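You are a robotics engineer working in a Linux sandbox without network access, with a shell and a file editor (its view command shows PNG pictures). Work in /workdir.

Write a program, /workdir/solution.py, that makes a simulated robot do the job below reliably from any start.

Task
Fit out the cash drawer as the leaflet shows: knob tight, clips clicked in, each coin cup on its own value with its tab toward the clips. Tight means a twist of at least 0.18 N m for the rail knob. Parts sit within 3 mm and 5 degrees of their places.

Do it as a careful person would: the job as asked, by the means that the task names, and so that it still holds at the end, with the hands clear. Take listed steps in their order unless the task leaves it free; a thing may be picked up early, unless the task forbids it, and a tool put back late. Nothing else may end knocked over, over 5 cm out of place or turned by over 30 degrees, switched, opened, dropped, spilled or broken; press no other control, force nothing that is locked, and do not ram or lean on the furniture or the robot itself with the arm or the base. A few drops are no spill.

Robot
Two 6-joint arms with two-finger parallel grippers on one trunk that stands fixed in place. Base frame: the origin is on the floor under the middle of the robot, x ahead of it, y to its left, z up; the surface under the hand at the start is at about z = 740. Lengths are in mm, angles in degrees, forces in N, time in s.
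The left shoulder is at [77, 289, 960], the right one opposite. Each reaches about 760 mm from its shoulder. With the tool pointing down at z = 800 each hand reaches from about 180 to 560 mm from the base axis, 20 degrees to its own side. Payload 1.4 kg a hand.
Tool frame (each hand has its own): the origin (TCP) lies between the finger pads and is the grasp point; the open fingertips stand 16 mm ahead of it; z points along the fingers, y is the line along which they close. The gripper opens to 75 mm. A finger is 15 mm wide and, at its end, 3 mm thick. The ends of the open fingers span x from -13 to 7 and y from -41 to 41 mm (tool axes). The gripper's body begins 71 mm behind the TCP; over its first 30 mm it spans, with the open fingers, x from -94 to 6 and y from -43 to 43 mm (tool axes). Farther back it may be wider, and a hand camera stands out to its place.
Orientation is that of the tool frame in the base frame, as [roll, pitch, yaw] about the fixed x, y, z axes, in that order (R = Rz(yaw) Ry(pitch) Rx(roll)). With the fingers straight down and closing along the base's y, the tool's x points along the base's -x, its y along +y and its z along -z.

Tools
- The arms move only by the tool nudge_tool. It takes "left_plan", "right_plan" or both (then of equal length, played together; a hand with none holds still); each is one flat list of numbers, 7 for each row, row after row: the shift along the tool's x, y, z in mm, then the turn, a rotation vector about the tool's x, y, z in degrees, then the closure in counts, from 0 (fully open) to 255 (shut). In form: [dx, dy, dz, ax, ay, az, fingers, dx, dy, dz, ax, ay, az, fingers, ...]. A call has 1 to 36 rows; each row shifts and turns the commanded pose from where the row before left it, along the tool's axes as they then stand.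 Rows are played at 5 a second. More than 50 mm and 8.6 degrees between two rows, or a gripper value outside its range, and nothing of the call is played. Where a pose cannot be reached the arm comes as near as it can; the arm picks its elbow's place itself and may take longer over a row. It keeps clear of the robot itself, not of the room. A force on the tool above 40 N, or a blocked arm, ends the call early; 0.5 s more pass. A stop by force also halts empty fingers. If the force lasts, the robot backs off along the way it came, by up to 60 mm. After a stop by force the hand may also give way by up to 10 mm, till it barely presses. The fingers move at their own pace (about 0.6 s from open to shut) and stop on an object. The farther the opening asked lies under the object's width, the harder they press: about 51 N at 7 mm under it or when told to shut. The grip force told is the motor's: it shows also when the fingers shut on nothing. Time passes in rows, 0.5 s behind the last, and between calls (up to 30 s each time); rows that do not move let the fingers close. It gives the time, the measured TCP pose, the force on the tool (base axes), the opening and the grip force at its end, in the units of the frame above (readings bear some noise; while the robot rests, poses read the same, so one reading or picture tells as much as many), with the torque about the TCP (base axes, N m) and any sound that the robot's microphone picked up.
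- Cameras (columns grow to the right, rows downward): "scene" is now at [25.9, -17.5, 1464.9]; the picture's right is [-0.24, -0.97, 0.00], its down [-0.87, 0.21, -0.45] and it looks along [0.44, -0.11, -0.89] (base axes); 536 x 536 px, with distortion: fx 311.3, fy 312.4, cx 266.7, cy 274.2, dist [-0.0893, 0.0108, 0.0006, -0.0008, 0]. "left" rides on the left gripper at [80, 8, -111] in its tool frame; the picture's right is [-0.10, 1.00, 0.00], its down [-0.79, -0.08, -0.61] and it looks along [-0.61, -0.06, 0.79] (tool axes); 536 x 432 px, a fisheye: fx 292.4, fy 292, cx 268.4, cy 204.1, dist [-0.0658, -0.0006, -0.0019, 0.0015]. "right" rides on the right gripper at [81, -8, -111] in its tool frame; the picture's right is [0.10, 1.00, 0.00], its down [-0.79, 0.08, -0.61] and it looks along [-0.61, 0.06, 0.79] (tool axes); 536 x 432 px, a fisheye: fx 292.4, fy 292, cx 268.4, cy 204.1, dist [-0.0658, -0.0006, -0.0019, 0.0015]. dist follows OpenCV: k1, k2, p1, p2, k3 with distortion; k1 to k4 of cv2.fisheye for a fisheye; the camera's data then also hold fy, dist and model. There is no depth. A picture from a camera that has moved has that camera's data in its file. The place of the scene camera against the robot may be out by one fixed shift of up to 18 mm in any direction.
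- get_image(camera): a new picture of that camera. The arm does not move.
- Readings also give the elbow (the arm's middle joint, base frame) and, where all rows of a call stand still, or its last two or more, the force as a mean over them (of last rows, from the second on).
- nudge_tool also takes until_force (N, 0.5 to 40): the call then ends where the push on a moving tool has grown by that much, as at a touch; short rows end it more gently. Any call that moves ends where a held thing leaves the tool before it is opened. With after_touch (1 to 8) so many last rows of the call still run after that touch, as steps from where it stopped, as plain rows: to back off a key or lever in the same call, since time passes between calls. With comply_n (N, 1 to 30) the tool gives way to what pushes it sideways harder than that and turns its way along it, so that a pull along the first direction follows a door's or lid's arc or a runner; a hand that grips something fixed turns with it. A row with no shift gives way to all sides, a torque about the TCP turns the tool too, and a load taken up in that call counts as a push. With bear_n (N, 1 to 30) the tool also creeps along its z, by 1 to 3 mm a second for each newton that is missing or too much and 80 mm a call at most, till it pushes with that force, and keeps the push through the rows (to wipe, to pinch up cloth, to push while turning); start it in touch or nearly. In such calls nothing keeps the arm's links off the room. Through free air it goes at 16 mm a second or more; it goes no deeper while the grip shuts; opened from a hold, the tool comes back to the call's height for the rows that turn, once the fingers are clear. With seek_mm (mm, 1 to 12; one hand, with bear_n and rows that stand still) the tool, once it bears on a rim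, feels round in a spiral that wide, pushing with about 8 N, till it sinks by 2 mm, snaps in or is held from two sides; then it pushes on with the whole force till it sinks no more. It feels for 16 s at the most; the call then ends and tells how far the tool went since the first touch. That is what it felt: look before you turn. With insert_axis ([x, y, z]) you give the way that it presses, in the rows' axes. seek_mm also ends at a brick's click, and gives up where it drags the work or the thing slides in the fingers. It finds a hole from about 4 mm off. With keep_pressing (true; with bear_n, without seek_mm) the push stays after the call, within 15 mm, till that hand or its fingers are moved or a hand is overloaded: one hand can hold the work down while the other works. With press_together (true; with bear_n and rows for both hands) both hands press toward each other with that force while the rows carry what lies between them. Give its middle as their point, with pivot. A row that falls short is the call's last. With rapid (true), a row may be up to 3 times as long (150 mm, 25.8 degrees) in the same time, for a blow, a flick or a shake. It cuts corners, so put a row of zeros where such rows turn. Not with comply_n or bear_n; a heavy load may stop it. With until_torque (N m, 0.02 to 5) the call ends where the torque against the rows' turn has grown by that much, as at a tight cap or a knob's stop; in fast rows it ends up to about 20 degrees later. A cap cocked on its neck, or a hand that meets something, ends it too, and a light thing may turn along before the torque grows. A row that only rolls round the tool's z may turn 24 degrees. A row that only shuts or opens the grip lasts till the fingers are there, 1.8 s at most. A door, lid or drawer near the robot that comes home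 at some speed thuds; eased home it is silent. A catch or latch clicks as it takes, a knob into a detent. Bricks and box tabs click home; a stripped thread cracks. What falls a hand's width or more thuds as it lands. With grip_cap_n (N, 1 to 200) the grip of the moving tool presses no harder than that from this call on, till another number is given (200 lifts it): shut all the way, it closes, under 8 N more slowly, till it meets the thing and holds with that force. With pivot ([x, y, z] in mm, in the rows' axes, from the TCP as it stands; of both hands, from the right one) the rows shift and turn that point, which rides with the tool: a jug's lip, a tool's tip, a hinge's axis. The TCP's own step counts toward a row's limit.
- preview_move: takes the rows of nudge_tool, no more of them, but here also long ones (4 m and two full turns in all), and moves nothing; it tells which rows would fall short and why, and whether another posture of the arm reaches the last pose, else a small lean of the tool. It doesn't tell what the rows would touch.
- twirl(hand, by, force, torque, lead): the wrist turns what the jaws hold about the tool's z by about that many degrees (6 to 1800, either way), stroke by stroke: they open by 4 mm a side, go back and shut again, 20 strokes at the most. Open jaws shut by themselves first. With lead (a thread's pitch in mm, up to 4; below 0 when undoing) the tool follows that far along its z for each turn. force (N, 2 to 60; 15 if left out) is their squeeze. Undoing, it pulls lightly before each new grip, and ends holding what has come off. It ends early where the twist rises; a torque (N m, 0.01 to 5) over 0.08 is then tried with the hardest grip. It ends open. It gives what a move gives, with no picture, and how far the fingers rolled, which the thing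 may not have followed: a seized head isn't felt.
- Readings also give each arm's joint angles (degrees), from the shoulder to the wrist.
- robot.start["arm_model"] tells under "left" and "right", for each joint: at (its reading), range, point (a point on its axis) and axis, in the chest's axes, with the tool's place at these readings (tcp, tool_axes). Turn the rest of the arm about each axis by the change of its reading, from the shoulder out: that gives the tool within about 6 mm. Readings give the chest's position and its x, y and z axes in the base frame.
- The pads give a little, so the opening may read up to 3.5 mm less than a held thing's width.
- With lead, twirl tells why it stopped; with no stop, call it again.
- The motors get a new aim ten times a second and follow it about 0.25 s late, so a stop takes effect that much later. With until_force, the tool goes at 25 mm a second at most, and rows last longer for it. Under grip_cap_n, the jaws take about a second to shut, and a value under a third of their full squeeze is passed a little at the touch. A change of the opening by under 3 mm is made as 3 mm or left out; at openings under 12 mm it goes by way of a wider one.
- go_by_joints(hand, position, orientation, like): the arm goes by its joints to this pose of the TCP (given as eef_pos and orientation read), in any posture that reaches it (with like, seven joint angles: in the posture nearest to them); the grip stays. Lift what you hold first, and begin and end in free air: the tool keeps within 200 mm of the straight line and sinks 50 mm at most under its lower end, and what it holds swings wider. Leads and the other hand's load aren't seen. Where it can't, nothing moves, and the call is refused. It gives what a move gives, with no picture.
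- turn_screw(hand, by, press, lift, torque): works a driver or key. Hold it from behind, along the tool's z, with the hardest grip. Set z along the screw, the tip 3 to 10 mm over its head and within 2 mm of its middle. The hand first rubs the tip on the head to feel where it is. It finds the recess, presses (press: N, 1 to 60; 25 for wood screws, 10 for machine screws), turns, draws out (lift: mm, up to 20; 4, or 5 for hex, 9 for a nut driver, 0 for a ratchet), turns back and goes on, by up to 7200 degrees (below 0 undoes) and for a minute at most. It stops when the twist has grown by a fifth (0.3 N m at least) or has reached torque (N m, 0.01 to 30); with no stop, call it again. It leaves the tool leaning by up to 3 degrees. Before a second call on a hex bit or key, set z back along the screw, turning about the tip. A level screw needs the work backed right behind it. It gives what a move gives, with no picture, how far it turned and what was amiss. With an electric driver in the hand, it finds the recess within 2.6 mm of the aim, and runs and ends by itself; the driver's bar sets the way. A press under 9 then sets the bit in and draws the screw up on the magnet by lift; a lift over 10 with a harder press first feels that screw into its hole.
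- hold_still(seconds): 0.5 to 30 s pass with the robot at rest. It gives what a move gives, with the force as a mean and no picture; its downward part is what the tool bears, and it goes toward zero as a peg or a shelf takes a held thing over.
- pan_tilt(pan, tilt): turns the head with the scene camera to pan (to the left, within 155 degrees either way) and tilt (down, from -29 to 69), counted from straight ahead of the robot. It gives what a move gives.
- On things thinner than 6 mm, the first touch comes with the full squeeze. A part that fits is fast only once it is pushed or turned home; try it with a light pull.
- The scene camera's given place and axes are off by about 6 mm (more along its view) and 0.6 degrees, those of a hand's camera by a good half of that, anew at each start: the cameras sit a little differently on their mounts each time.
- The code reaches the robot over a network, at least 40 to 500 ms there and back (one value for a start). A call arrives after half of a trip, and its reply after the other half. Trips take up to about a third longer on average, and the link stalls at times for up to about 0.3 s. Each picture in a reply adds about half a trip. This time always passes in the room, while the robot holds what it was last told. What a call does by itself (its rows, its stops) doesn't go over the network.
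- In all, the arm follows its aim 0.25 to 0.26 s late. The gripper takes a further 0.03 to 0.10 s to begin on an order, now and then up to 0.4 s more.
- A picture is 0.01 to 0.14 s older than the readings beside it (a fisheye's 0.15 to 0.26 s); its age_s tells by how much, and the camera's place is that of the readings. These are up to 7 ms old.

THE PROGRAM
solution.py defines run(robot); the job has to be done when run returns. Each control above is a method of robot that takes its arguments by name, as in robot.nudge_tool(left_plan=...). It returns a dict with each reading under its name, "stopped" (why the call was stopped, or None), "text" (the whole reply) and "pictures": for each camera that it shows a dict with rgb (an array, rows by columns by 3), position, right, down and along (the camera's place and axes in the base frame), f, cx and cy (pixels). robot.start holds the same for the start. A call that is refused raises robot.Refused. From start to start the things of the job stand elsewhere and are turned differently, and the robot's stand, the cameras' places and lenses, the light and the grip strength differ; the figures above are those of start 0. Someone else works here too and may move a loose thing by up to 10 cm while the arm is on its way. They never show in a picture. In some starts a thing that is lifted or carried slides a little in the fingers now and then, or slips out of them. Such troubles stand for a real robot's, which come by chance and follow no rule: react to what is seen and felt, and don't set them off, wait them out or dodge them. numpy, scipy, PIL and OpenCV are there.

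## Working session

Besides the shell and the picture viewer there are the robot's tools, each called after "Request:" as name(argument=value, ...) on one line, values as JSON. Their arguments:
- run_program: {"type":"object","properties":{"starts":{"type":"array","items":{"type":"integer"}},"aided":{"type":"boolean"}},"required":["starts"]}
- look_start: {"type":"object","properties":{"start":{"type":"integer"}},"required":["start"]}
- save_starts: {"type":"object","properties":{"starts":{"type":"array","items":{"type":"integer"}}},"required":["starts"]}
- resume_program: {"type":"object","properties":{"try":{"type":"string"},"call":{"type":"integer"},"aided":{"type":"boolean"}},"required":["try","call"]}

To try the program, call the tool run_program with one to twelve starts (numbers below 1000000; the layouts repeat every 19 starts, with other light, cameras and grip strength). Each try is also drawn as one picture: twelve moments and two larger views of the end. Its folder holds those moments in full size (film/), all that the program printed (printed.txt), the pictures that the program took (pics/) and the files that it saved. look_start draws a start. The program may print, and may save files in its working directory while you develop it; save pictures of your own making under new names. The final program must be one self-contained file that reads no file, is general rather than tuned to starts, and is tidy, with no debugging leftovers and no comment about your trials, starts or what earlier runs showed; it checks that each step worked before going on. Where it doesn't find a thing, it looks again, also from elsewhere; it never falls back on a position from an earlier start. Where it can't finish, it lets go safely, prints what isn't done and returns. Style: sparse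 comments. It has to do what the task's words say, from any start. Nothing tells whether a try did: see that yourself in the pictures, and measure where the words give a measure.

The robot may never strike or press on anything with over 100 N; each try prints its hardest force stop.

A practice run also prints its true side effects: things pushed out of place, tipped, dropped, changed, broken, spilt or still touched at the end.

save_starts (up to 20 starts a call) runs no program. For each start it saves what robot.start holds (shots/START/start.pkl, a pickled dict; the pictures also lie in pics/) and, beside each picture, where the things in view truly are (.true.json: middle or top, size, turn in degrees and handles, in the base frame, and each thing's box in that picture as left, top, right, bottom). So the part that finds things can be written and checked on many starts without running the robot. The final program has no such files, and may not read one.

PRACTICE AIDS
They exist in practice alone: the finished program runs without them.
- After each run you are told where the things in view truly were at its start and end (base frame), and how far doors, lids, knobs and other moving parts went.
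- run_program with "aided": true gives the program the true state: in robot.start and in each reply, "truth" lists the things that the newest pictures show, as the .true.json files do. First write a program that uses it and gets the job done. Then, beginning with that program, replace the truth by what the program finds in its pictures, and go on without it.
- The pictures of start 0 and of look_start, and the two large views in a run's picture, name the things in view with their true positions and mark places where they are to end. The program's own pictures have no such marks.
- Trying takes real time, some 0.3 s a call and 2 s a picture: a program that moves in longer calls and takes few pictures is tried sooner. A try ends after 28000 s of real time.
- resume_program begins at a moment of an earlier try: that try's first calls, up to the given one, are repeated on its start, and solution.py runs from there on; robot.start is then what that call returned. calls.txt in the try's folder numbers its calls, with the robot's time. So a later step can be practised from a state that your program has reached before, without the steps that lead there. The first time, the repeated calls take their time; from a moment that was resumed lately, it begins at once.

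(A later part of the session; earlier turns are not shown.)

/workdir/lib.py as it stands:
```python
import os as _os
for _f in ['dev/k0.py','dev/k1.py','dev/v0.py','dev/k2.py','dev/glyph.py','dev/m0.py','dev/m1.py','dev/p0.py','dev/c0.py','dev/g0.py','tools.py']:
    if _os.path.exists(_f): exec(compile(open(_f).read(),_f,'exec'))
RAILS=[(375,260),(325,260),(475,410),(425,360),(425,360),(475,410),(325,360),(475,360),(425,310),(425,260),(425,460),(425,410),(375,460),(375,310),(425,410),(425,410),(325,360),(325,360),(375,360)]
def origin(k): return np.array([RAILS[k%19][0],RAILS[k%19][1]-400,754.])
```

```bash
cd /workdir; cat dev/s1.py dev/s3.py
```

```text
def aligned(part, T, like):
    """Of the poses in which the part looks the same, the one nearest to like."""
    if part.kind == "knob":
        x = like[:3, 0] @ T[:3, :3]
        return T @ pose(R=rz(heading(x)))
    twins = [T]
    if part.turns == 180:
        flips = (rz(180), rx(180), ry(180))
        twins += [T @ pose(part.model.middle - R @ part.model.middle, R) for R in flips]
    return min(twins, key=lambda U: gap_between(U, like)[1])


def reach(arm, W, way, backs):
    """Goes in to W by steps, each of which makes up for what the last one lacked."""
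    for back in backs:
        U = shifted(W, way * back)
        for _ in range(3):
            stopped, miss = arm.glide(U), arm.miss(U)
            log("approach", back, miss, arm.force)  #D
            lag = -miss[:3] @ way
            if stopped or lag > 10 or lag > 2.5 and arm.force[2] > 8:
                raise Trouble("the fingers met something")
            if np.abs(miss[:3] @ W[:3, :3] * (1, 0.6, 1)).max() < (1.5 if not back else 0):
                break
            arm.correct(U, 0.9 if back else 0.7)
            if back and np.abs(miss[:3]).max() < 3.5:
                break


def take(cell, thing, hold):
    """Closes the fingers on the thing, unless a last look shows that the hold no longer suits."""
    arm = hold.arm
    cell.other(arm).park()
    above = arm.above(hold.W, hold.way, 42)
    arm.travel(above, hold.gap)
    arm.correct(above, 0.6)
    view = arm.look()
    hidden = appearance(view, thing.part, thing.T, cell.seen(thing, arm))[2] < 0.3
    seen, thing.sure = hidden or cell.review(view, arm, thing), False
    if not seen:
        raise Trouble("it is not in sight")
    thing.T = aligned(thing.part, thing.T, hold.T)
    W = thing.T @ hold.G
    if hold.rough:
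        W = shifted(hold.W, apply(W, 12 * Z) - apply(hold.W, 12 * Z))
    far, turn = gap_between(W, hold.W)[0], gap_between(thing.T, hold.T)[1]
    log("take", far, turn, clearance(hand_at(W, hold.gap), cell.standing(thing), 2))  #D
    cramped = slack(arm.posture.joints(W)) < 1 or clearance(hand_at(W, hold.gap), cell.standing(thing), 2) < -0.5
    if far > 8 or turn > 8 or cramped or on_stud(thing):
        thing.sure = True
        return False
    try:
        reach(arm, W, hold.way, (13, 0))
        arm.close(thing, hold)
    except Trouble:
        arm.withdraw(hold.way)
        raise
    thing.sure = True
    return True


def hand_over(cell, leg):
    """One hand holds the thing up, and the other, led by its camera, takes it."""
    giver, taker, hold = leg.take.arm, leg.put.arm, leg.put
    thing = giver.held
    taker.park()
    giver.travel(leg.meeting @ leg.take.G)
    T = giver.W @ giver.grip
    taker.travel(leg.meeting @ hold.G @ pose((0, 0, -50)), min(75, hold.width + 18))
    try:
        for back, size in ((22, 2.2), (0, 1)):
            view = taker.look()
            giver.check_hold()
            others = cell.seen(thing, taker)
            found = Sighting(view, thing.part, T, others, spread(2 * size, 2.2 * size))
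            found = track(view, thing.part, found.T, others)
            log("passed", found, "change", (inv(T) @ found.T)[:3, 3], rotvec((inv(T) @ found.T)[:3, :3]))  #D
            if found.score < 0.5:
                raise Trouble("the other hand can't make it out")
            thing.T = T = aligned(thing.part, found.T, T)
            giver.grip, W = inv(giver.W) @ T, T @ hold.G
            if clearance(hand_at(W, taker.gap), hand_at(giver.W, giver.gap), 3) < 2:
                raise Trouble("it has turned in the fingers")
            reach(taker, W, -W[:3, 2], (back,) if back else (11, 0))
        taker.close(thing, hold)
    except Trouble:
        taker.withdraw(-taker.W[:3, 2], 50)
        raise
    giver.held = None
    giver.play([giver.aim], [min(75, giver.width + 14)])
    giver.withdraw(-giver.W[:3, 2], 50)
    giver.park()


def inspect(cell, arm, view):
    """Makes sure that the thing is still held, and finds out if it has slid in the fingers."""
    thing, W = arm.held, arm.W
    arm.check_hold()
    others, T, pads = cell.seen(thing, arm), W @ arm.grip, apply(W, (0, 0, 8))
    root = in_axes(W[:3, :3], spread((0.5, 0.4, 0.5), (0.9, 0.5, 0.4)))
    tight = Sighting(view, thing.part, T, others, root, pads)
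    score, best = max(0.4, tight.score + 0.06), twist(root @ tight.fit.tempered(15)[0], pads) @ T if tight.score > 0.4 else T
    log("held", tight, "change", (inv(T) @ best)[:3, 3], rotvec((inv(T) @ best)[:3, :3]))  #D
    trials = [(0, 1.5)] + [(turn, 5) for turn in (0, 15, -15, 30, -30, 50, -50)]
    for k, (turn, askew) in enumerate(trials if thing.part is not DIVIDER else ()):
        if k and score > 0.62:
            break
        root = in_axes(W[:3, :3], spread((3, 0.6, 3), (askew, 5, askew)))
        wide = Sighting(view, thing.part, twist(np.r_[0, 0, 0, W[:3, 1] * turn], pads) @ T, others, root, pads)
        if wide.score > score + 0.03 * bool(k):
            score, best = wide.score, wide.T
            log("SLID", wide, "change", (inv(T) @ best)[:3, 3], rotvec((inv(T) @ best)[:3, :3]))  #D
    thing.T = aligned(thing.part, best, T)
    arm.grip = inv(W) @ thing.T


def inspect_from_side(cell, arm):
    """The other hand's camera sees what the own one, which looks along the pads, can't."""
    thing, W, other = arm.held, arm.W, cell.other(arm)
    thing.T = T = W @ arm.grip
    side = unit(W[:3, 1] * np.sign(W[1, 1] * other.side) + 0.6 * Z)
    try:
        view = cell.look_at(thing.centre, [other], (), cell.fixed[1:2], side, thing=thing)[1]
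    except Trouble:
        return
    arm.check_hold()
    for size, slid in ((1, 0), (2.5, 0), (2.5, 18), (2.5, -18), (2.5, 36), (2.5, -36)):
        root = in_axes(W[:3, :3], spread((3 * size, 0.5, 3 * size), (0.4, 4 * size, 0.4)))
        sighting = Sighting(view, thing.part, T @ pose(X * slid), cell.seen(thing, other), root, apply(W, (0, 0, 8)))
        log("side", sighting, "change", (inv(T) @ sighting.T)[:3, 3], rotvec((inv(T) @ sighting.T)[:3, :3]))  #D
        if sighting.score > SURE + 0.15 * bool(slid):
            found = aligned(thing.part, sighting.T, T)
            thing.T = found if max(gap_between(found, T)) > 3 else blend(T, found, 0.5)
            arm.grip = inv(W) @ thing.T
            return


BEND = 0.22
SHIFT_X, SHIFT_Y, SHIFT_Z, ROLL, PITCH, YAW = np.eye(6)


class Guide:
    """Leads a held thing down to its goal. place is the shift and turn by which it is to be off the goal,
    point is the point of the thing, counted from the goal's origin, whose height is meant."""

    def __init__(self, cell, arm, goal):
        self.cell, self.arm, self.goal, self.place, self.point = cell, arm, goal, np.zeros(6), np.zeros(3)

    def at(self, h):
        h -= (rot(self.place[3:]) @ self.point)[2]
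        return twist(self.place + h * SHIFT_Z, self.goal[:3, 3]) @ self.goal @ inv(self.arm.grip)

    def offset(self, beyond=0):
        point = self.goal[:3, 3] + self.point + beyond
        return apply(self.arm.W @ self.arm.grip @ inv(self.goal), point) - point

    @property
    def load(self):
        """The upward force on the hand, beyond what friction in the joints feigns."""
        return max(0.0, self.arm.force[2] - 2.5)

    def go(self, *heights, pace=10.0):
        """Gives the height reached. A loaded arm bends more than its joints tell."""
        stopped = self.arm.play([self.arm.order(self.at(h)) for h in heights], None, pace)
        log("go %.1f" % heights[-1], self.place[[0, 1, 4, 5]], "is", self.offset(), "F", self.arm.force, "M", self.arm.torque * 10, "gap", self.arm.gap)  #D
        self.arm.check_hold()
        if stopped:
            raise Trouble(stopped)
        return self.offset()[2] + BEND * self.load

    def hover(self, h):
        """Comes to rest at this height, led by the cameras."""
        arm, grip = self.arm, self.arm.grip
        arm.travel(arm.above(self.at(h), Z, 14))
        for rise in (7, 0):
            inspect(self.cell, arm, arm.look(self.cell.fixed[1:2]))
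            if rise and arm.held.part is DIVIDER:
                inspect_from_side(self.cell, arm)
            if max(gap_between(inv(grip), inv(arm.grip))) > 14:
                raise Trouble("it has slid in the fingers")
            self.go(h + rise)
            arm.correct(self.at(h + rise), 0.9 if rise else 0.6)

    def has_slid(self):
        before = self.offset()
        inspect(self.cell, self.arm, self.arm.look([]))
        return np.linalg.norm(self.offset() - before) > 1.2

    def peck(self, rim, along_x=SHIFT_X, along_y=SHIFT_Y, play=0.6, tries=30, sunk=2.8, lift=4.0, depth=6.0, broad=False, beyond=0):
        """Lowers the point on the rim of its hole, each time where the hole most likely is, till it sinks.

        along_x and along_y are the changes of place that move the point by a millimetre that way, or None.
        Of a broad thing, the torque tells which side has met the rim."""
        arm, free = self.arm, np.array([along_x is not None, along_y is not None])
        moves = np.array([way for way in (along_x, along_y) if way is not None])
        spots = np.stack(np.meshgrid(*[np.arange(-4.5, 4.6, 0.25)] * len(moves)), -1).reshape(-1, len(moves))
        sight = (arm.W @ arm.mount)[:2, 2][free]
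        prior = (1 + ((spots ** 2).sum(1) - 0.5 * (spots @ sight) ** 2) / 2.2) ** -2.0
        odds, aim = prior, np.zeros(len(moves))
        for count in range(1, tries + 1):
            h = self.go(rim + lift, rim + lift, rim - 1, rim - depth)
            if h > rim - sunk and self.load < 1.5:
                arm.trim[2] = max(-8, arm.trim[2] - 2)
                h = self.go(rim - depth - 1)
            if h < rim - sunk:
                return
            if h > rim + 4 and self.load < 1:
                raise Trouble("the arm can't get down there")
            landed = self.offset(beyond)[:2][free]
            odds = odds * (1 - 0.9 * np.exp(-((spots - landed) ** 2).sum(1) / (2 * play ** 2)))
            if broad and self.load > 1.5:
                touch = arm.W[1, 3] - self.goal[1, 3] + 1000 * arm.torque[0] / arm.force[2]
                odds = odds * (1 - 0.55 * np.tanh(touch / 25) * np.tanh(2 * (spots[:, -1] - landed[-1])))
            arm.trim[2] += min(2, max(0, self.load - 2.2 * depth) / 3)
            if count % 8 == 0:
                self.go(rim + lift)
                odds = prior if self.has_slid() else odds
            target = spots[odds.argmax()]
            self.place = self.place + (target - aim + 0.6 * np.clip(aim - landed, -3, 3)) @ moves
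            aim = target
        raise Trouble("it does not go in")


def enter_socket(guide):
    guide.hover(12.5)
    guide.peck(8.3 + RAIL_TOP - guide.goal[2, 3])


def set_down(guide):
    if guide.goal[2, 3] > RAIL_TOP:
        enter_socket(guide)
    else:
        guide.hover(14)
        guide.go(4, -2.5)


def let_go(arm, gap, way):
    thing = arm.held
    thing.T, arm.held = arm.W @ arm.grip, None
    arm.play([arm.aim], [gap])
    arm.withdraw(way)


def put_away(cell, arm):
    """Lowers what the hand holds, as it hangs, onto the nearest free place or else onto what is below, and lets go."""
    thing, W, others = arm.held, arm.W, cell.obstacles(arm)
    low, centre = lowest(arm.bodies(W)), apply(W @ arm.grip, thing.part.model.middle) * (1, 1, 0)
    free = (U for place in sorted(PLACES, key=lambda p: np.linalg.norm(p - centre)) for U in [shifted(W, place - centre - Z * low)]
            if apply(arm.posture.from_base, place)[0] > 290 and slack(arm.posture.joints(U)) > 2
            and arm.deck_room(U, 40) > 25 and clearance(arm.bodies(shifted(U, Z * 6)), others, 5) >= 5)
    try:
        U = next(free, None)
        if U is None:
            U = next(U for down in range(0, 400, 3) for U in [shifted(W, -Z * down)] if clearance(arm.bodies(U), others, 2) < 2)
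        arm.travel(arm.above(U, Z, 15))
        arm.glide(U, None, 8)
    finally:
        if arm.held:
            let_go(arm, min(75, arm.gap + 14), Z)
        thing.sure = False


def sits(cell, view, arm, thing, goal):
    """Updates the thing from a picture, and tells whether it is at its goal."""
    part, others = thing.part, cell.seen(thing, arm)
    there = Sighting(view, part, goal, others, spread((1.2, 1.2, 0.8), (0.7, 0.7, 1.5)))
    free = track(view, part, there.T, others)
    best = free if free.score > there.score + 0.08 else there
    far, turn = difference(part, best.T, goal)
    log("sits", thing.name, there, free, far, turn)  #D
    thing.T, thing.sure = best.T, best.score > 0.5
    return thing.sure and far < (5 if part is KNOB else 2.7) and turn < 4.5


def fit(cell, thing, goals, seat, fees=0.0, tries=8):
    """Brings the thing to one of the goals, and tells whether it is seen to sit there."""
    shunned, fumbles, blanks = [], 0, 0
    for _ in range(tries):
        arm, leg = cell.holder(thing), None
        try:
            if blanks > 1 or not arm and not cell.find(thing):
                break
            if not arm and on_stud(thing):
                thing.done = True
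                return True
            planner = Planner(cell, thing, goals, fees, shunned)
            if arm and fumbles > 1:
                leg, fumbles = planner.plan(arm, True), 0
            leg = leg or planner.plan(arm)
            log("PLAN", thing.name, leg)  #D
            if not leg:
                thing.sure, blanks = False, blanks + (not arm)
                if arm:
                    put_away(cell, arm)
                continue
            if not arm:
                fumbles = 0
                if not take(cell, thing, leg.take):
                    continue
            if leg.meeting is not None:
                hand_over(cell, leg)
            arm = leg.put.arm
            rest = (seat if leg.final else set_down)(Guide(cell, arm, leg.put.T))
            let_go(arm, leg.put.gap, leg.put.way)
            view, goal = arm.look(), leg.put.T if rest is None else rest
            if leg.final and (sits(cell, view, arm, thing, goal) or thing.fast):
                thing.T, thing.sure, thing.done = goal, True, True
                return True
            thing.sure = cell.spot(view, arm, thing, 1)
        except Trouble as trouble:
            log("TROUBLE", thing.name, trouble)  #D
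            fumbles += 1 + ("force on the tool" in str(trouble))
            if leg and not arm:
                shunned.append(leg.take.W)
            if leg and leg.meeting is not None:
                shunned.append(leg.meeting)
    if arm := cell.holder(thing):
        put_away(cell, arm)
    return False


def fit_dividers(cell):
    for divider in sorted(cell.dividers, key=lambda t: t.centre[1] if t.sure else 1e4):
        taken = [round(t.T[1, 3]) for t in cell.dividers if t.done]
        slots = [y for y in (-75, 0, 75) if y not in taken]
        if not divider.done:
            fit(cell, divider, [pose((39.6, slots[0], FLOOR), rz(a)) for a in (0, 180)], seat_divider)
    return all(t.done for t in cell.dividers)


def fit_rail(cell):
    return cell.rail.done or fit(cell, cell.rail, [pose((RAIL_X, 0, LEDGE + up), rz(-90)) for up in (0, 4.3)], seat_rail, (0, 0.8))


def fit_knob(cell):
    knob, shunned = cell.knob, []
    for _ in range(4):
        if not knob.fast and (knob.done or fit(cell, knob, [pose((RAIL_X, 0, RAIL_TOP), rz(a)) for a in range(0, 360, 15)], seat_knob)):
            try:
                tighten(cell, shunned)
                knob.fast = True
            except Trouble as trouble:
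                log("TROUBLE", trouble)  #D
                knob.done = knob.sure and not cell.holder(knob)
    return knob.fast


def fit_clips(cell):
    """Clips behind the rail go first, while the way over it is free. Those from the holder go to the farthest socket first,
    so that a nearer one can serve as a stop, but they leave the farthest ones to clips that lie about."""
    def order(clip):
        return (3, 0) if clip.T is None else (1 if clip.at_home else 0 if clip.centre[0] > 150 else 2, clip.centre[1])

    for choosy in (True, False):
        for clip in sorted(cell.clips, key=order):
            if not clip.done:
                sockets = [T[1, 3] for T in cell.free_sockets(clip)]
                if choosy and clip.at_home:
                    strays = sum(not t.done and order(t)[0] > 1 for t in cell.clips)
                    sockets = [sockets[max(0, len(sockets) - 1 - strays)]]
                fit(cell, clip, [pose((RAIL_X, y, RAIL_TOP)) for y in sockets], seat_clip, np.subtract(sockets, sockets[-1]) / 50)
            if clip.done and not clip.fast:
                press_clip(cell, clip)
    return all(t.done and t.fast for t in cell.clips)


def check(cell):
    """Looks at each fitted part once more, and again from another side at one that seems amiss."""
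    doubtful = [thing for thing in cell.things if thing.done]
    for target in ((-70, -75, 20), (50, -75, 30), (-70, 75, 20), (50, 75, 30)):
        arm, view = cell.look_at(target, ranges=(115, 150))
        for thing in [t for t in doubtful if np.linalg.norm(t.centre - target) < 110]:
            goal = thing.T
            if sits(cell, view, arm, thing, goal):
                doubtful.remove(thing)
            thing.T, thing.sure = goal, True
    for thing in doubtful:
        goal, past, thing.done = thing.T, [], False
        while not thing.done and len(past) < 2:
            thing.T = goal
            arm, view = cell.look_at(thing.centre, None, past, thing=thing)
            past.append(view.T[:3, 3])
            thing.done = sits(cell, view, arm, thing, goal) or thing.fast


def fit_cups(cell):
    for x, paints in CUP_ROWS:
        for paint, y in list(zip(paints, COLUMNS))[::-1] * 2:
            if not cell.cups[paint].done:
                fit(cell, cell.cups[paint], [pose((x, y, FLOOR))], seat_cup)
    check(cell)
    return all(cup.done for cup in cell.cups.values())


def attempt(step, *arguments):
    try:
        return step(*arguments)
    except Exception as trouble:
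        print("%s: %s" % (step.__name__, trouble))
        log("TROUBLE", step.__name__, trouble, "" if isinstance(trouble, Trouble) else "CRASH " + traceback.format_exc())  #D


def leave(cell):
    """Lets go of whatever is still held and takes the hands away."""
    for arm in cell.arms:
        if arm.held:
            attempt(put_away, cell, arm)
    for arm in cell.arms * 2:
        if arm.posture and not arm.parked:
            attempt(arm.park)
```

```bash
cd /workdir; cat dev/a1.py dev/c1.py
```

```text
class Trouble(Exception):
    """A step did not work out."""


def lowest(bodies):
    return min(apply(T, model.corners)[:, 2].min() for model, T in bodies)


def in_axes(R, root):
    return np.kron(np.eye(2), R) @ root


class Arm:
    """One arm with its camera. Poses named W are the hand's true ones, in the station's frame."""

    def __init__(self, cell, name):
        self.cell, self.name, self.side = cell, name, 1 if name == "left" else -1
        self.read(cell.robot.start)
        self.mount = self.stated_mount = inv(self.reading) @ View(cell.robot.start["pictures"][name]).T
        self.mount_root = in_axes(self.mount[:3, :3], spread((3, 3, 7), 0.4))
        self.rest = inverse(self.side, pose((300, 520 * self.side, 930), hand_down(30 * self.side)))
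        self.aim, self.trim, self.closure, self.gain = self.reading, np.zeros(6), 0.0, np.ones(3)
        self.posture = self.held = self.grip = self.width = None

    def read(self, reply):
        self.told = dict(position=reply[self.name + "_eef_pos"], orientation=reply[self.name + "_orientation"],
                         like=reply[self.name + "_joint angles"])
        self.reading = pose(self.told["position"], Rotation.from_euler("xyz", self.told["orientation"], degrees=True).as_matrix())
        self.q, self.gap = inverse(self.side, self.reading), reply[self.name + "_finger_gap"]
        self.force, self.torque = np.array(reply[self.name + "_force"]), np.array(reply[self.name + "_torque"])

    @property
    def W(self):
        return self.posture.true(self.q)

    def bodies(self, W, gap=None):
        held = [(self.held.part.model, W @ self.grip)] if self.held else []
        return hand_at(W, self.gap if gap is None else gap) + held

    def order(self, W):
        """The pose to command for the hand to be at W."""
        for share in (1, 0.5, 0):
            q = self.posture.joints(twist(share * self.trim, W[:3, 3]) @ W)
            if slack(q) > 0:
                return forward(self.side, q)
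        raise Trouble("out of reach")

    def paced(self, path, step):
        """Poses to command along a path, so close that no joint but the last turns by more than step in a row."""
        counts = np.abs(np.diff(self.posture.joints(np.array(path))[:, :5], axis=0)).max(1) // step + 1
        return [self.order(blend(A, B, (i + 1) / n)) for A, B, n in zip(path, path[1:], counts) for i in range(int(n))]

    def deck_room(self, W, gap):
        """How far the robot reckons the hand to be from its own deck, up to 28 mm. It won't go much nearer than 20."""
        q = self.posture.joints(W)
        near = slack(q) > 0 and apply(self.posture.from_base, W[:3, 3])[0] < 380
        return clearance(hand_at(forward(self.side, q), gap), [(DECK, HERE)], 28) if near else 28

    def play(self, poses, gaps=None, pace=45.0, swing=8.4, **options):
        """Plays commanded poses, each with an opening or None. Tells why the arm stopped early, if it did."""
        rows, last = [], self.aim
        for T, gap in zip(poses, gaps or [None] * len(poses)):
            if gap is not None:
                self.closure = float(np.clip(255 - gap * 255 / 75, 0, 255))
            far, turn = gap_between(last, T)
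            count = max(1, math.ceil(far / pace), math.ceil(turn / swing))
            rows += [(blend(last, T, (i + 1) / count), self.closure) for i in range(count)]
            last = T
        for first in range(0, len(rows), 36):
            plan, last = [], self.aim
            for T, closure in rows[first:first + 36]:
                step, last = inv(last) @ T, T
                plan += [*map(float, step[:3, 3]), *map(float, rotvec(step[:3, :3])), closure]
            reply = self.cell.call("nudge_tool", **{self.name + "_plan": plan}, **options)
            short = "out of reach" in reply["text"]
            self.aim = self.reading if reply["stopped"] or short else last
            if reply["stopped"]:
                log("STOP", self.name, reply["stopped"])  #D
                if "force on the tool" in reply["stopped"]:
                    self.anchor()
                return reply["stopped"]
            if short:
                log("STOP", self.name, [line for line in reply["text"].splitlines() if "out of reach" in line])  #D
                self.anchor()
                return "the arm fell short"

    def anchor(self):
        """Makes the commanded pose, from which rows count, the measured one again."""
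        here = self.reading
        try:
            stopped = self.cell.call("go_by_joints", hand=self.name, **self.told)["stopped"]
        except Trouble:
            return
        self.aim = self.reading if stopped else here

    def glide(self, W, gap=None, pace=25.0, **options):
        return self.play([self.order(W)], [gap], pace, **options)

    def miss(self, W):
        here = self.W
        return np.r_[W[:3, 3] - here[:3, 3], rotvec(W[:3, :3] @ here[:3, :3].T)]

    def correct(self, W, gain=1.0):
        """Lets later commands make up for what the hand now lacks of W."""
        self.trim = np.clip(self.trim + self.miss(W) * np.repeat((gain, 0.7), 3), *np.outer((-1, 1), np.repeat((7, 2), 3)))

    def above(self, W, way, far):
        """The pose that far from W along the way, drawn toward the shoulder if it is out of reach."""
        inward = unit((apply(self.posture.base, self.posture.foot) - W[:3, 3]) * (1, 1, 0))
        poses = (shifted(W, way * far + inward * far * pull) for pull in (0, 0.1, 0.2, 0.35, 0.6, 1, -0.3, -0.6))
        return next((U for U in poses if slack(self.posture.joints(U)) > 1), W)

    def raised(self, W, height):
        up = max(0.0, height - lowest(self.bodies(W)))
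        return [self.above(W, Z, min(up, 30)), self.above(W, Z, up)]

    def arc(self, A, B):
        """Hand poses from A to B with the joints turning evenly."""
        first, last = self.posture.joints(A), self.posture.joints(B)
        count = max(1, math.ceil(np.abs(last - first).max() / 7.5))
        while True:
            path = [self.posture.true(first + (last - first) * i / count) for i in range(count + 1)]
            if all(far < 44 and turn < 8.2 for far, turn in map(gap_between, path, path[1:])):
                return path[1:]
            count += 1

    def routes(self, A, B):
        """Ways from A to B as rise, passage and descent, plain ones first."""
        far, turn = gap_between(A, B)
        if far < 130 and turn < 35:
            yield [], [blend(A, B, t) for t in np.linspace(0, 1, int(far / 20 + turn / 6) + 2)[1:]], []
        for height in (92, 140, 200):
            rise, descent = self.raised(A, height), self.raised(B, height)[::-1]
            yield rise, self.arc(rise[-1], descent[0]), descent[1:] + [B]
            middle = (self.posture.joints(rise[-1]) + self.posture.joints(descent[0])) / 2
            middle[1:5] = 20, 85, 60, 0
            middle = self.posture.true(middle)
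            yield rise, self.arc(rise[-1], middle) + self.arc(middle, descent[0]), descent[1:] + [B]

    def travel(self, W, gap=None):
        """Goes to W by a way that is clear of all that is known."""
        self.trim, start = np.zeros(6), self.W
        if slack(self.posture.joints(W)) < 0.5:
            raise Trouble("out of reach")
        if slack(self.q) < 0.5:
            start = self.posture.true(np.clip(self.q, LOW + (1, 1, 23, 1, 1, 1), HIGH - 1))
        others, wide = self.cell.obstacles(self), max(self.gap, gap or 0)

        def free(U):
            return clearance(self.bodies(U, wide), others, 14)

        for rise, passage, descent in self.routes(start, W):
            need = min(12, free(rise[-1] if rise else start) - 1, free(passage[-1]) - 1)
            if all(slack(self.posture.joints(U)) > 0.3 for U in rise + passage + descent) and all(
                    free(U) >= max(need, 3 if rise else 1) for U in passage):
                path = rise + (passage if rise else passage[-1:]) + descent
                path = [U for U, before in zip(path, [start] + path) if max(gap_between(U, before)) > 0.3] or [W]
                stopped = self.play([self.order(U) for U in path], [None] * min(len(rise), len(path) - 1) + [gap] * len(path))
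                self.check_hold()
                if not stopped and np.linalg.norm(self.miss(W)[:3]) > 14:
                    self.anchor()
                    stopped = self.glide(W)
                if stopped or np.linalg.norm(self.miss(W)[:3]) > 14:
                    raise Trouble(stopped or "the arm fell short")
                return
        raise Trouble("no free way")

    @property
    def parked(self):
        return np.abs(self.q - self.rest).max() < 5

    def park(self):
        if not self.parked:
            self.travel(self.posture.true(self.rest))

    def close(self, thing, hold):
        """Grips the thing, which the pads then centre and square."""
        self.play([self.aim], [0])
        log("closed", self.gap, hold.width)  #D
        if not max(0.5, hold.width - (14 if hold.rough else 4.5)) < self.gap < hold.width + 3:
            self.play([self.aim], [max(hold.gap, self.gap + 6)])
            raise Trouble("the fingers missed it")
        pads = inv(self.W) @ thing.T @ hold.G
        turn = np.degrees(np.cross(pads[:3, 1], Y)) * (not hold.rough)
        square = twist(np.r_[0, -apply(pads, 12 * Z)[1], 0, turn], apply(pads, 12 * Z))
        self.held, self.grip, self.width = thing, square @ pads @ inv(hold.G), self.gap

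    def check_hold(self):
        if self.held and self.gap < max(0.45, 0.4 * self.width - 1):
            self.held.T, self.held.sure, self.held = self.W @ self.grip, False, None
            raise Trouble("it slipped out")

    def withdraw(self, way, far=42):
        W, self.trim = self.W, np.zeros(6)
        self.play([self.order(self.above(W, way, far * share)) for share in (0.5, 1)], None, 15)

    def picture(self):
        time.sleep(0.25)
        view = View(self.cell.call("get_image", camera=self.name)["pictures"][self.name])
        self.reading = view.T @ inv(self.stated_mount)
        self.q = inverse(self.side, self.reading)
        return view

    def calibrate(self):
        """Finds how the camera sits on the hand from the fingers in a picture."""
        view = self.picture()
        view.T = self.mount
        fit = Fit([(view, [(BOARD, inv(self.W))])], [(make_hand(round(self.gap, 1)), HERE)], self.mount[:3, 3], self.mount_root, spacing=3)
        log("mount", self.name, self.mount_root @ fit.z, fit.support, fit.seen)  #D
        if fit.support > 0.35:
            z, information = fit.tempered(40)
            self.mount = inv(twist(self.mount_root @ z, self.mount[:3, 3])) @ self.mount
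            self.mount_root = self.mount_root @ np.linalg.cholesky(np.linalg.inv(information))
        return fit.support > 0.35

    def locate(self, view, marks):
        W = self.posture.foresee(self.q)
        view.T = W @ self.mount
        others = [body for body in self.cell.seen(None, self) if all(body[0] is not model for model, _ in marks)]
        vague = np.linalg.norm(self.posture.root[:3]) > 6
        fit = Fit([(view, others)], marks, W[:3, 3], self.posture.root, starts=6 if vague else 3)
        view.placed = fit.seen > (120 if vague else 20) and fit.support > (0.42 if vague else 0.3)
        log("look", self.name, W[:3, 3], "fix", self.posture.root @ fit.z, "sup %.2f" % fit.support, fit.seen, view.placed)  #D
        return fit

    def look(self, marks=None):
        """A picture, with the camera placed by the marks in it: by default the board and the drawer."""
        view, cell = self.picture(), self.cell
        marks = cell.fixed[:2] if marks is None else marks
        if marks:
            fit = self.locate(view, marks)
            if fit.seen >= 150 and fit.support < 0.45:
                first, placed, cov = fit, view.placed, self.posture.cov.copy()
                self.posture.doubt(5, 0.7)
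                fit = self.locate(view, marks)
                if placed and not (view.placed and fit.support > first.support + 0.12):
                    self.posture.cov = cov
                    fit = self.locate(view, marks)
            if view.placed:
                z, information = fit.tempered(30)
                self.posture.learn(-z, information)
        view.T = self.W @ self.mount
        if self.held:
            self.held.T = self.W @ self.grip
        self.gain = balance(view, cell.seen(None, self), self.gain)
        return view


SURE = 0.55
USUAL = {"divider": (-85, 255, 0), "rail": (0, 400, 0), "knob": (-60, 345, 0), "clip": (180, 200, 0), "cup": (0, -330, 0)}
SWEEP = np.array([(x, y, 0) for x in (-110, 175) for y in (-470, -280, -90, 90, 280, 470)], float)


class Cell:
    """The robot and what it knows of the station."""

    def __init__(self, robot):
        self.robot, self.arms, self.clicks = robot, [], 0
        self.arms = [Arm(self, "left"), Arm(self, "right")]
        self.fixed, self.trunk, self.scene, self.scene_gain = [(BOARD, HERE), (DRAWER, HERE)], None, None, np.ones(3)
        self.dividers = [Thing(DIVIDER, "divider") for _ in range(3)]
        self.rail, self.knob = Thing(RAIL, "rail"), Thing(KNOB, "knob")
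        self.clips = [Thing(CLIP, "clip") for _ in range(4)]
        self.cups = {paint: Thing(part, paint + " cup") for paint, part in CUPS.items()}
        self.things = self.dividers + [self.rail, self.knob] + self.clips + list(self.cups.values())

    def call(self, name, **arguments):
        try:
            reply = getattr(self.robot, name)(**arguments)
        except self.robot.Refused as refusal:
            raise Trouble(refusal) from None
        self.clicks += any("heard" in line and ("snap" in line or "click" in line) for line in reply["text"].splitlines())
        for arm in self.arms if "left_eef_pos" in reply else ():
            arm.read(reply)
        return reply

    def other(self, arm):
        return self.arms[arm is self.arms[0]]

    def holder(self, thing):
        return next((arm for arm in self.arms if arm.held is thing), None)

    def lying(self, but=None):
        return [t for t in self.things if t is not but and t.T is not None and not self.holder(t)]

    def standing(self, but=None):
        """All but the hands and what they hold."""
        return self.fixed + [self.trunk] + [t.body for t in self.lying(but)]

    def obstacles(self, arm):
        other = self.other(arm)
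        return self.standing() + other.bodies(other.W)

    def seen(self, but, arm=None):
        """What a camera can expect to see."""
        bodies = self.fixed + [(DECK, self.trunk[1])] + [t.body for t in self.lying(but) if t.sure]
        for each in self.arms if arm else ():
            if each is arm or not each.parked:
                bodies.append((make_hand(round(each.gap)), each.W))
            if each.held not in (None, but):
                bodies.append((each.held.part.model, each.W @ each.grip))
        return bodies

    def free_sockets(self, but=None):
        return [T for T in SOCKETS if all(gap_between(T, t.T)[0] > 15 for t in self.lying(but) if t.part is CLIP)]

    def relief(self, but=None):
        return Relief([(BOARD, HERE), (DRAWER, HERE)] + [t.body for t in self.lying(but) if t.done])

    def begin(self):
        for arm in self.arms:
            count = math.ceil(np.abs(arm.rest - arm.q).max() / 5) + 1
            arm.play([forward(arm.side, arm.q + (arm.rest - arm.q) * (i + 1) / count) for i in range(count)])
        for pan, tilt in ((0, 60), (-12, 54), (12, 66)):
            self.call("pan_tilt", pan=pan, tilt=tilt)
            view = View(self.call("get_image", camera="scene")["pictures"]["scene"])
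            fit = find_station(view, 754)
            log("station", fit.T[:3, 3], fit.support)  #D
            if fit.support > 0.3:
                break
        else:
            raise Trouble("the drawer is not in sight")
        station = pose((*fit.T[:2, 3], 754), rz(heading(fit.T[:3, 0])))
        self.trunk, self.scene_pose = (TRUNK, inv(station)), inv(fit.T)
        for arm in self.arms:
            arm.posture = Posture(arm.side, station)
        self.overview(view)
        leaflet = find_leaflet(self.scene, self.fixed)
        self.fixed.append((LEAFLET, pose((210, 0, TABLE)) if leaflet is None else leaflet))
        for arm in self.arms:
            self.warm_up(arm)
            if arm.side > 0:
                self.check_stock(arm)
        for cup in self.cups.values():
            self.glimpse(cup)
        for thing in self.things[::-1]:
            self.find(thing, True)

    def overview(self, view=None):
        if view is None:
            for arm in self.arms:
                arm.park()
            view = View(self.call("get_image", camera="scene")["pictures"]["scene"])
        view.T = self.scene_pose @ view.T
        fit = Fit([(view, [t.body for t in self.lying() if t.sure])], self.fixed[:2], np.zeros(3), spread((4, 4, 1), (0.2, 0.2, 1)))
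        view.T = inv(fit.move) @ view.T
        self.scene, self.scene_gain = view, balance(view, self.seen(None), self.scene_gain)

    def viewpoint(self, target, arms, past, side, ranges, thing):
        """An arm and a pose from which its camera has a near and open view of the target, unlike the past ones."""
        found = []
        for arm in arms or self.arms:
            other = self.other(arm)
            ahead, busy = heading(target - apply(arm.posture.base, arm.posture.foot)), other.held is not None
            poses = [pose(target - R @ (28, 0, far), R) for far in ((130, 170, 220) if busy else ranges)
                     for yaw in range(-120, 121, 30) for pitch in (-15, 0, 12, 25, 38) for roll in (0, 20, -20, 35, -35)
                     for R in [hand_down(ahead + yaw, pitch, roll)]]
            poses = np.array([shifted(W, Z * max(0, 100 - W[2, 3])) for W in poses])
            eyes = (poses @ arm.mount)[:, :3, 3]
            far = np.linalg.norm(eyes - target, axis=1)
            costs = strain(arm, poses) + far / 70 + (5 if busy else 3) * (1 - (eyes - target) @ side / far)
            costs += sum(2 * np.exp(-np.linalg.norm(eyes - eye, axis=1) / 70) for eye in past) + 1.0 * (not other.parked)
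            around = target + np.array([(0, 0, 0), (14, 0, 0), (-14, 0, 0), (0, 14, 0), (0, -14, 0)])
            if thing:
                around = np.vstack([around] + [apply(thing.T, hull.mean(0)) for hull in thing.part.hulls[:2]] * 2)
            for k in np.argsort(costs)[:120 if busy else 70]:
                hand = arm.bodies(poses[k], 75)
                if np.isfinite(costs[k]) and clearance(hand, self.standing(), 20) >= 20 and (
                        not busy or clearance(hand, other.bodies(other.W), 50) >= 50):
                    depths = np.linalg.norm(around - eyes[k], axis=1)
                    bodies = self.seen(thing, arm if busy else None) + [(make_hand(75), poses[k])]
                    hidden = cast(bodies, eyes[k], (around - eyes[k]) / depths[:, None])[0] < depths - (20 if thing else 45)
                    found.append((costs[k] + 3 * hidden.mean(), arm, poses[k]))
        if not found:
            raise Trouble("no place to look from")
        return min(found, key=lambda f: f[0])[1:]

    def look_at(self, target, arms=None, past=(), marks=None, side=Z, ranges=(85, 115, 160), thing=None):
        arm, W = self.viewpoint(np.array(target, float), arms, past, side, ranges, thing)
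        if not self.other(arm).held:
            self.other(arm).park()
        arm.travel(W, 75)
        return arm, arm.look(marks)

    def warm_up(self, arm):
        """Learns where the camera sits on the hand and where the hand truly is."""
        self.other(arm).park()
        arm.travel(pose((-95, 330 * arm.side, 135), hand_down(35 * arm.side, -8)), 75)
        good = 0
        for gap in (75, 30, 55, 15):
            if good < 2:
                arm.play([arm.aim], [gap])
                good += arm.calibrate()
        past = []
        for target in ((-60, 150, 20), (40, 230, 20), (0, 100, 20), (-60, 260, 0)):
            if len(past) < 1 or np.linalg.norm(arm.posture.root[:3]) > 6 and not view.placed:
                view = self.look_at(np.multiply(target, (1, arm.side, 1)), [arm], past)[1]
                past.append(view.T[:3, 3])
        if not view.placed:
            raise Trouble("the %s hand's camera can't make out the drawer" % arm.name)

    def check_stock(self, arm):
        """Looks for the parts that come in holders."""
        stock = [(part.model, T) for part, homes in HOMES.items() for T in homes]
        for target in ((-70, 290, 15), (90, 290, 25)):
            view = self.look_at(target, [arm], (), self.fixed[:2] + stock)[1]
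            for part, homes in HOMES.items():
                for home in homes:
                    self.check_home(view, arm, part, home)
        for thing in [self.knob] + self.clips:
            if not thing.sure and not self.spot(view, arm, thing) and thing.part is CLIP:
                break

    def check_home(self, view, arm, part, home):
        alike = [t for t in self.things if t.part is part]
        if all(t.sure for t in alike) or any(t.sure and difference(part, t.T, home)[0] < 10 for t in alike):
            return
        others = self.seen(None, arm) + [(p.model, T) for p, homes in HOMES.items() for T in homes if T is not home]
        sighting = Sighting(view, part, home, others, spread((1.5, 1, 0.5), (0.7, 0.7, 1)))
        log("home", part.kind, home[:3, 3], sighting)  #D
        if sighting.score > SURE:
            thing = next(t for t in alike if not t.sure)
            thing.T, thing.sure = sighting.T, True

    def spot(self, view, arm, thing, doubt=0):
        """Updates a thing from a hand's picture and tells whether it was seen. The more doubt, the more poses are tried."""
        def stayed(sighting):
            return thing.sure and max(difference(part, sighting.T, thing.T)) < 6

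        part, others, relief = thing.part, self.seen(thing, arm), self.relief(thing)
        found = []
        if thing.T is not None:
            found = [grounded(view, track(view, part, thing.T, others), others, relief)]
            log("track", thing.name, found[0])  #D
            if found[0].share < 0.6 and not doubt:
                return False
            if stayed(found[0]) and found[0].fit.seen > (60 if part is DIVIDER and thing.at_home else 150):
                found[0].score = max(found[0].score, found[0].fit.support + 0.08)
        if not (found and thing.sure) or found[0].score < (0.8 if doubt else 0.65):
            twins = [t.T for t in self.lying(thing) if t.part is part]
            new = detect(view, part, others, relief, None if thing.T is None else thing.centre, 160, doubt > 1)
            found += [s for s in new if all(difference(part, s.T, T)[0] > 12 for T in twins)][:1]
            log("detect", thing.name, *found)  #D
        if part is DIVIDER and found and found[0].score < 0.85:
            homes = [aligned(part, T, found[0].T) for T in HOMES[part] if abs(T[1, 3] - found[0].T[1, 3]) < 8]
            found += [Sighting(view, part, T, others, spread((1.5, 1, 0.3), (0.7, 0.5, 1))) for T in homes]
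        trust = 0.2 if thing.sure and thing.at_home and found[0].score > 0.45 else 0.07
        best = max(found, key=lambda s: s.rank + trust * stayed(s) - 0.3 * max(0, 0.6 - s.share), default=None)
        if best and best.score > SURE - 0.12 * stayed(best):
            thing.sure = best.fit.seen > 35 or stayed(best)
            thing.note(best.T)
            return thing.sure
        if not best or best.score < 0.35:
            thing.sure = False
        return False

    def review(self, view, arm, thing, doubt=1):
        """Updates the thing and the loose things around it. Tells whether the thing was seen."""
        seen = self.spot(view, arm, thing, doubt)
        for other in self.lying(thing):
            if not other.done and view.inside(view.project(other.centre), 30):
                if np.linalg.norm(other.centre - thing.centre) < (115 if other.sure else 170):
                    self.spot(view, arm, other)
        return seen

    def glimpse(self, thing):
        """Takes the rough place of a thing from the scene camera's last picture."""
        others = self.fixed + [(DECK, self.trunk[1])] + [t.body for t in self.lying(thing)]
        found = detect(self.scene, thing.part, others, self.relief(thing))[:1]
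        log("glimpse", thing.name, *found)  #D
        thing.note(found[0].T if found and found[0].score > 0.3 else None)

    def approach(self, thing):
        """Looks at where the thing is believed to be, from a second side if need be."""
        past = []
        while thing.T is not None and len(past) < 2:
            try:
                arm, view = self.look_at(thing.centre, None, past, thing=thing)
            except Trouble:
                break
            past.append(view.T[:3, 3])
            if self.review(view, arm, thing, len(past)):
                return True
        return False

    def find(self, thing, fresh=False):
        """Tells whether the thing's pose is known, after a search with all cameras if need be."""
        last = np.array(USUAL[thing.part.kind]) if thing.T is None else thing.centre
        if thing.sure or self.approach(thing):
            return True
        if not fresh:
            self.overview()
        self.glimpse(thing)
        if self.approach(thing):
            return True
        for target in sorted(SWEEP, key=lambda p: np.linalg.norm(p - last)):
            try:
                arm, view = self.look_at(target, ranges=(150, 190))
            except Trouble:
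                continue
            for found in detect(view, thing.part, self.seen(thing, arm), self.relief(thing))[:2]:
                log("sweep", thing.name, found)  #D
                thing.note(found.T)
                thing.sure = found.score > 0.7 and found.fit.seen > 100
                if thing.sure or found.score > 0.4 and self.approach(thing):
                    return True
        thing.note(None)
        return False
```

```bash
cd /workdir; cat show.py | head -40; python show.py 043_start46 116 121 123 m=01 s=1.0 c=3; grep -n "" runs/043_start46/calls.txt | sed -n 115,130p | cut -c1-200; ls runs/043_start46/film
```

```text
import sys,os
exec(open('lib.py').read())
src=open('dev/a1.py').read()+open('dev/c1.py').read()
def state(run,n): return pickle.load(open(f'runs/{run}/state/{n if os.path.exists(f"runs/{run}/state/{n}.pkl") else n-1}.pkl','rb'))
PARTS=[DIVIDER]*3+[RAIL,KNOB]+[CLIP]*4+list(CUPS.values())
def picture(run,n):
    calls=[int(l.split()[0]) for l in open(f'runs/{run}/calls.txt') if 'get_image' in l]
    files=sorted((f for f in glob.glob(f'runs/{run}/pics/*.png') if '/000_' not in f),key=lambda f:int(f.split('/')[-1].split('_')[0]))
    return files[calls.index(n)-len(calls)]
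def shot(run,n,marks=True,s=2,crop=None,gamma=.7):
    f=picture(run,n); v=load(f); v.name='#%d....'%n; st=state(run,n); bodies=[]
    if 'scene' in f: v.T=st['scene_pose']@v.T; others=[]
    else:
        a,p,h=st['arms'][0 if 'left' in f else 1]; P=Posture(a['side'],HERE); vars(P).update(p); W=P.true(a['q']); v.T=W@a['mount']; others=[(make_hand(round(a['gap'])),W)]; v.W=W
    v.bodies=[(BOARD,HERE),(DRAWER,HERE)]+[(pt.model,t[0]) for pt,t in zip(PARTS,st['things']) if t[0] is not None]; v.others=others; v.st=st
    if crop and v.fisheye: crop=(536-crop[2],432-crop[3],536-crop[0],432-crop[1])
    return v if marks is None else draw(v,v.bodies if marks else [],others,s,gamma,crop)
if __name__=='__main__':
    run=glob.glob('runs/'+sys.argv[1]+'*')[0][5:]; opts=dict(a.split('=') for a in sys.argv[2:] if '=' in a); ns=[int(a) for a in sys.argv[2:] if '=' not in a]
    crop=eval(opts.get('crop','None')); ims=[shot(run,n,int(m),float(opts.get('s',1.2)),crop,float(opts.get('g',.7))) for m in opts.get('m','1') for n in ns]
    cv2.imwrite('v/a.png',tile(ims,int(opts.get('c',2))))
115:115 206.0 s nudge_tool
116:116 206.3 s get_image
117:117 207.6 s nudge_tool
118:118 208.3 s nudge_tool
119:119 209.3 s nudge_tool
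120:120 213.7 s nudge_tool
121:121 214.0 s get_image
122:122 216.1 s nudge_tool
123:123 216.4 s get_image
124:124 225.8 s nudge_tool
125:125 226.7 s nudge_tool
126:126 227.7 s nudge_tool
127:127 229.1 s nudge_tool
00_0s.png
01_7s.png
02_34s.png
03_58s.png
04_84s.png
05_99s.png
06_117s.png
07_132s.png
08_155s.png
09_175s.png
10_206s.png
11_229s.png
```

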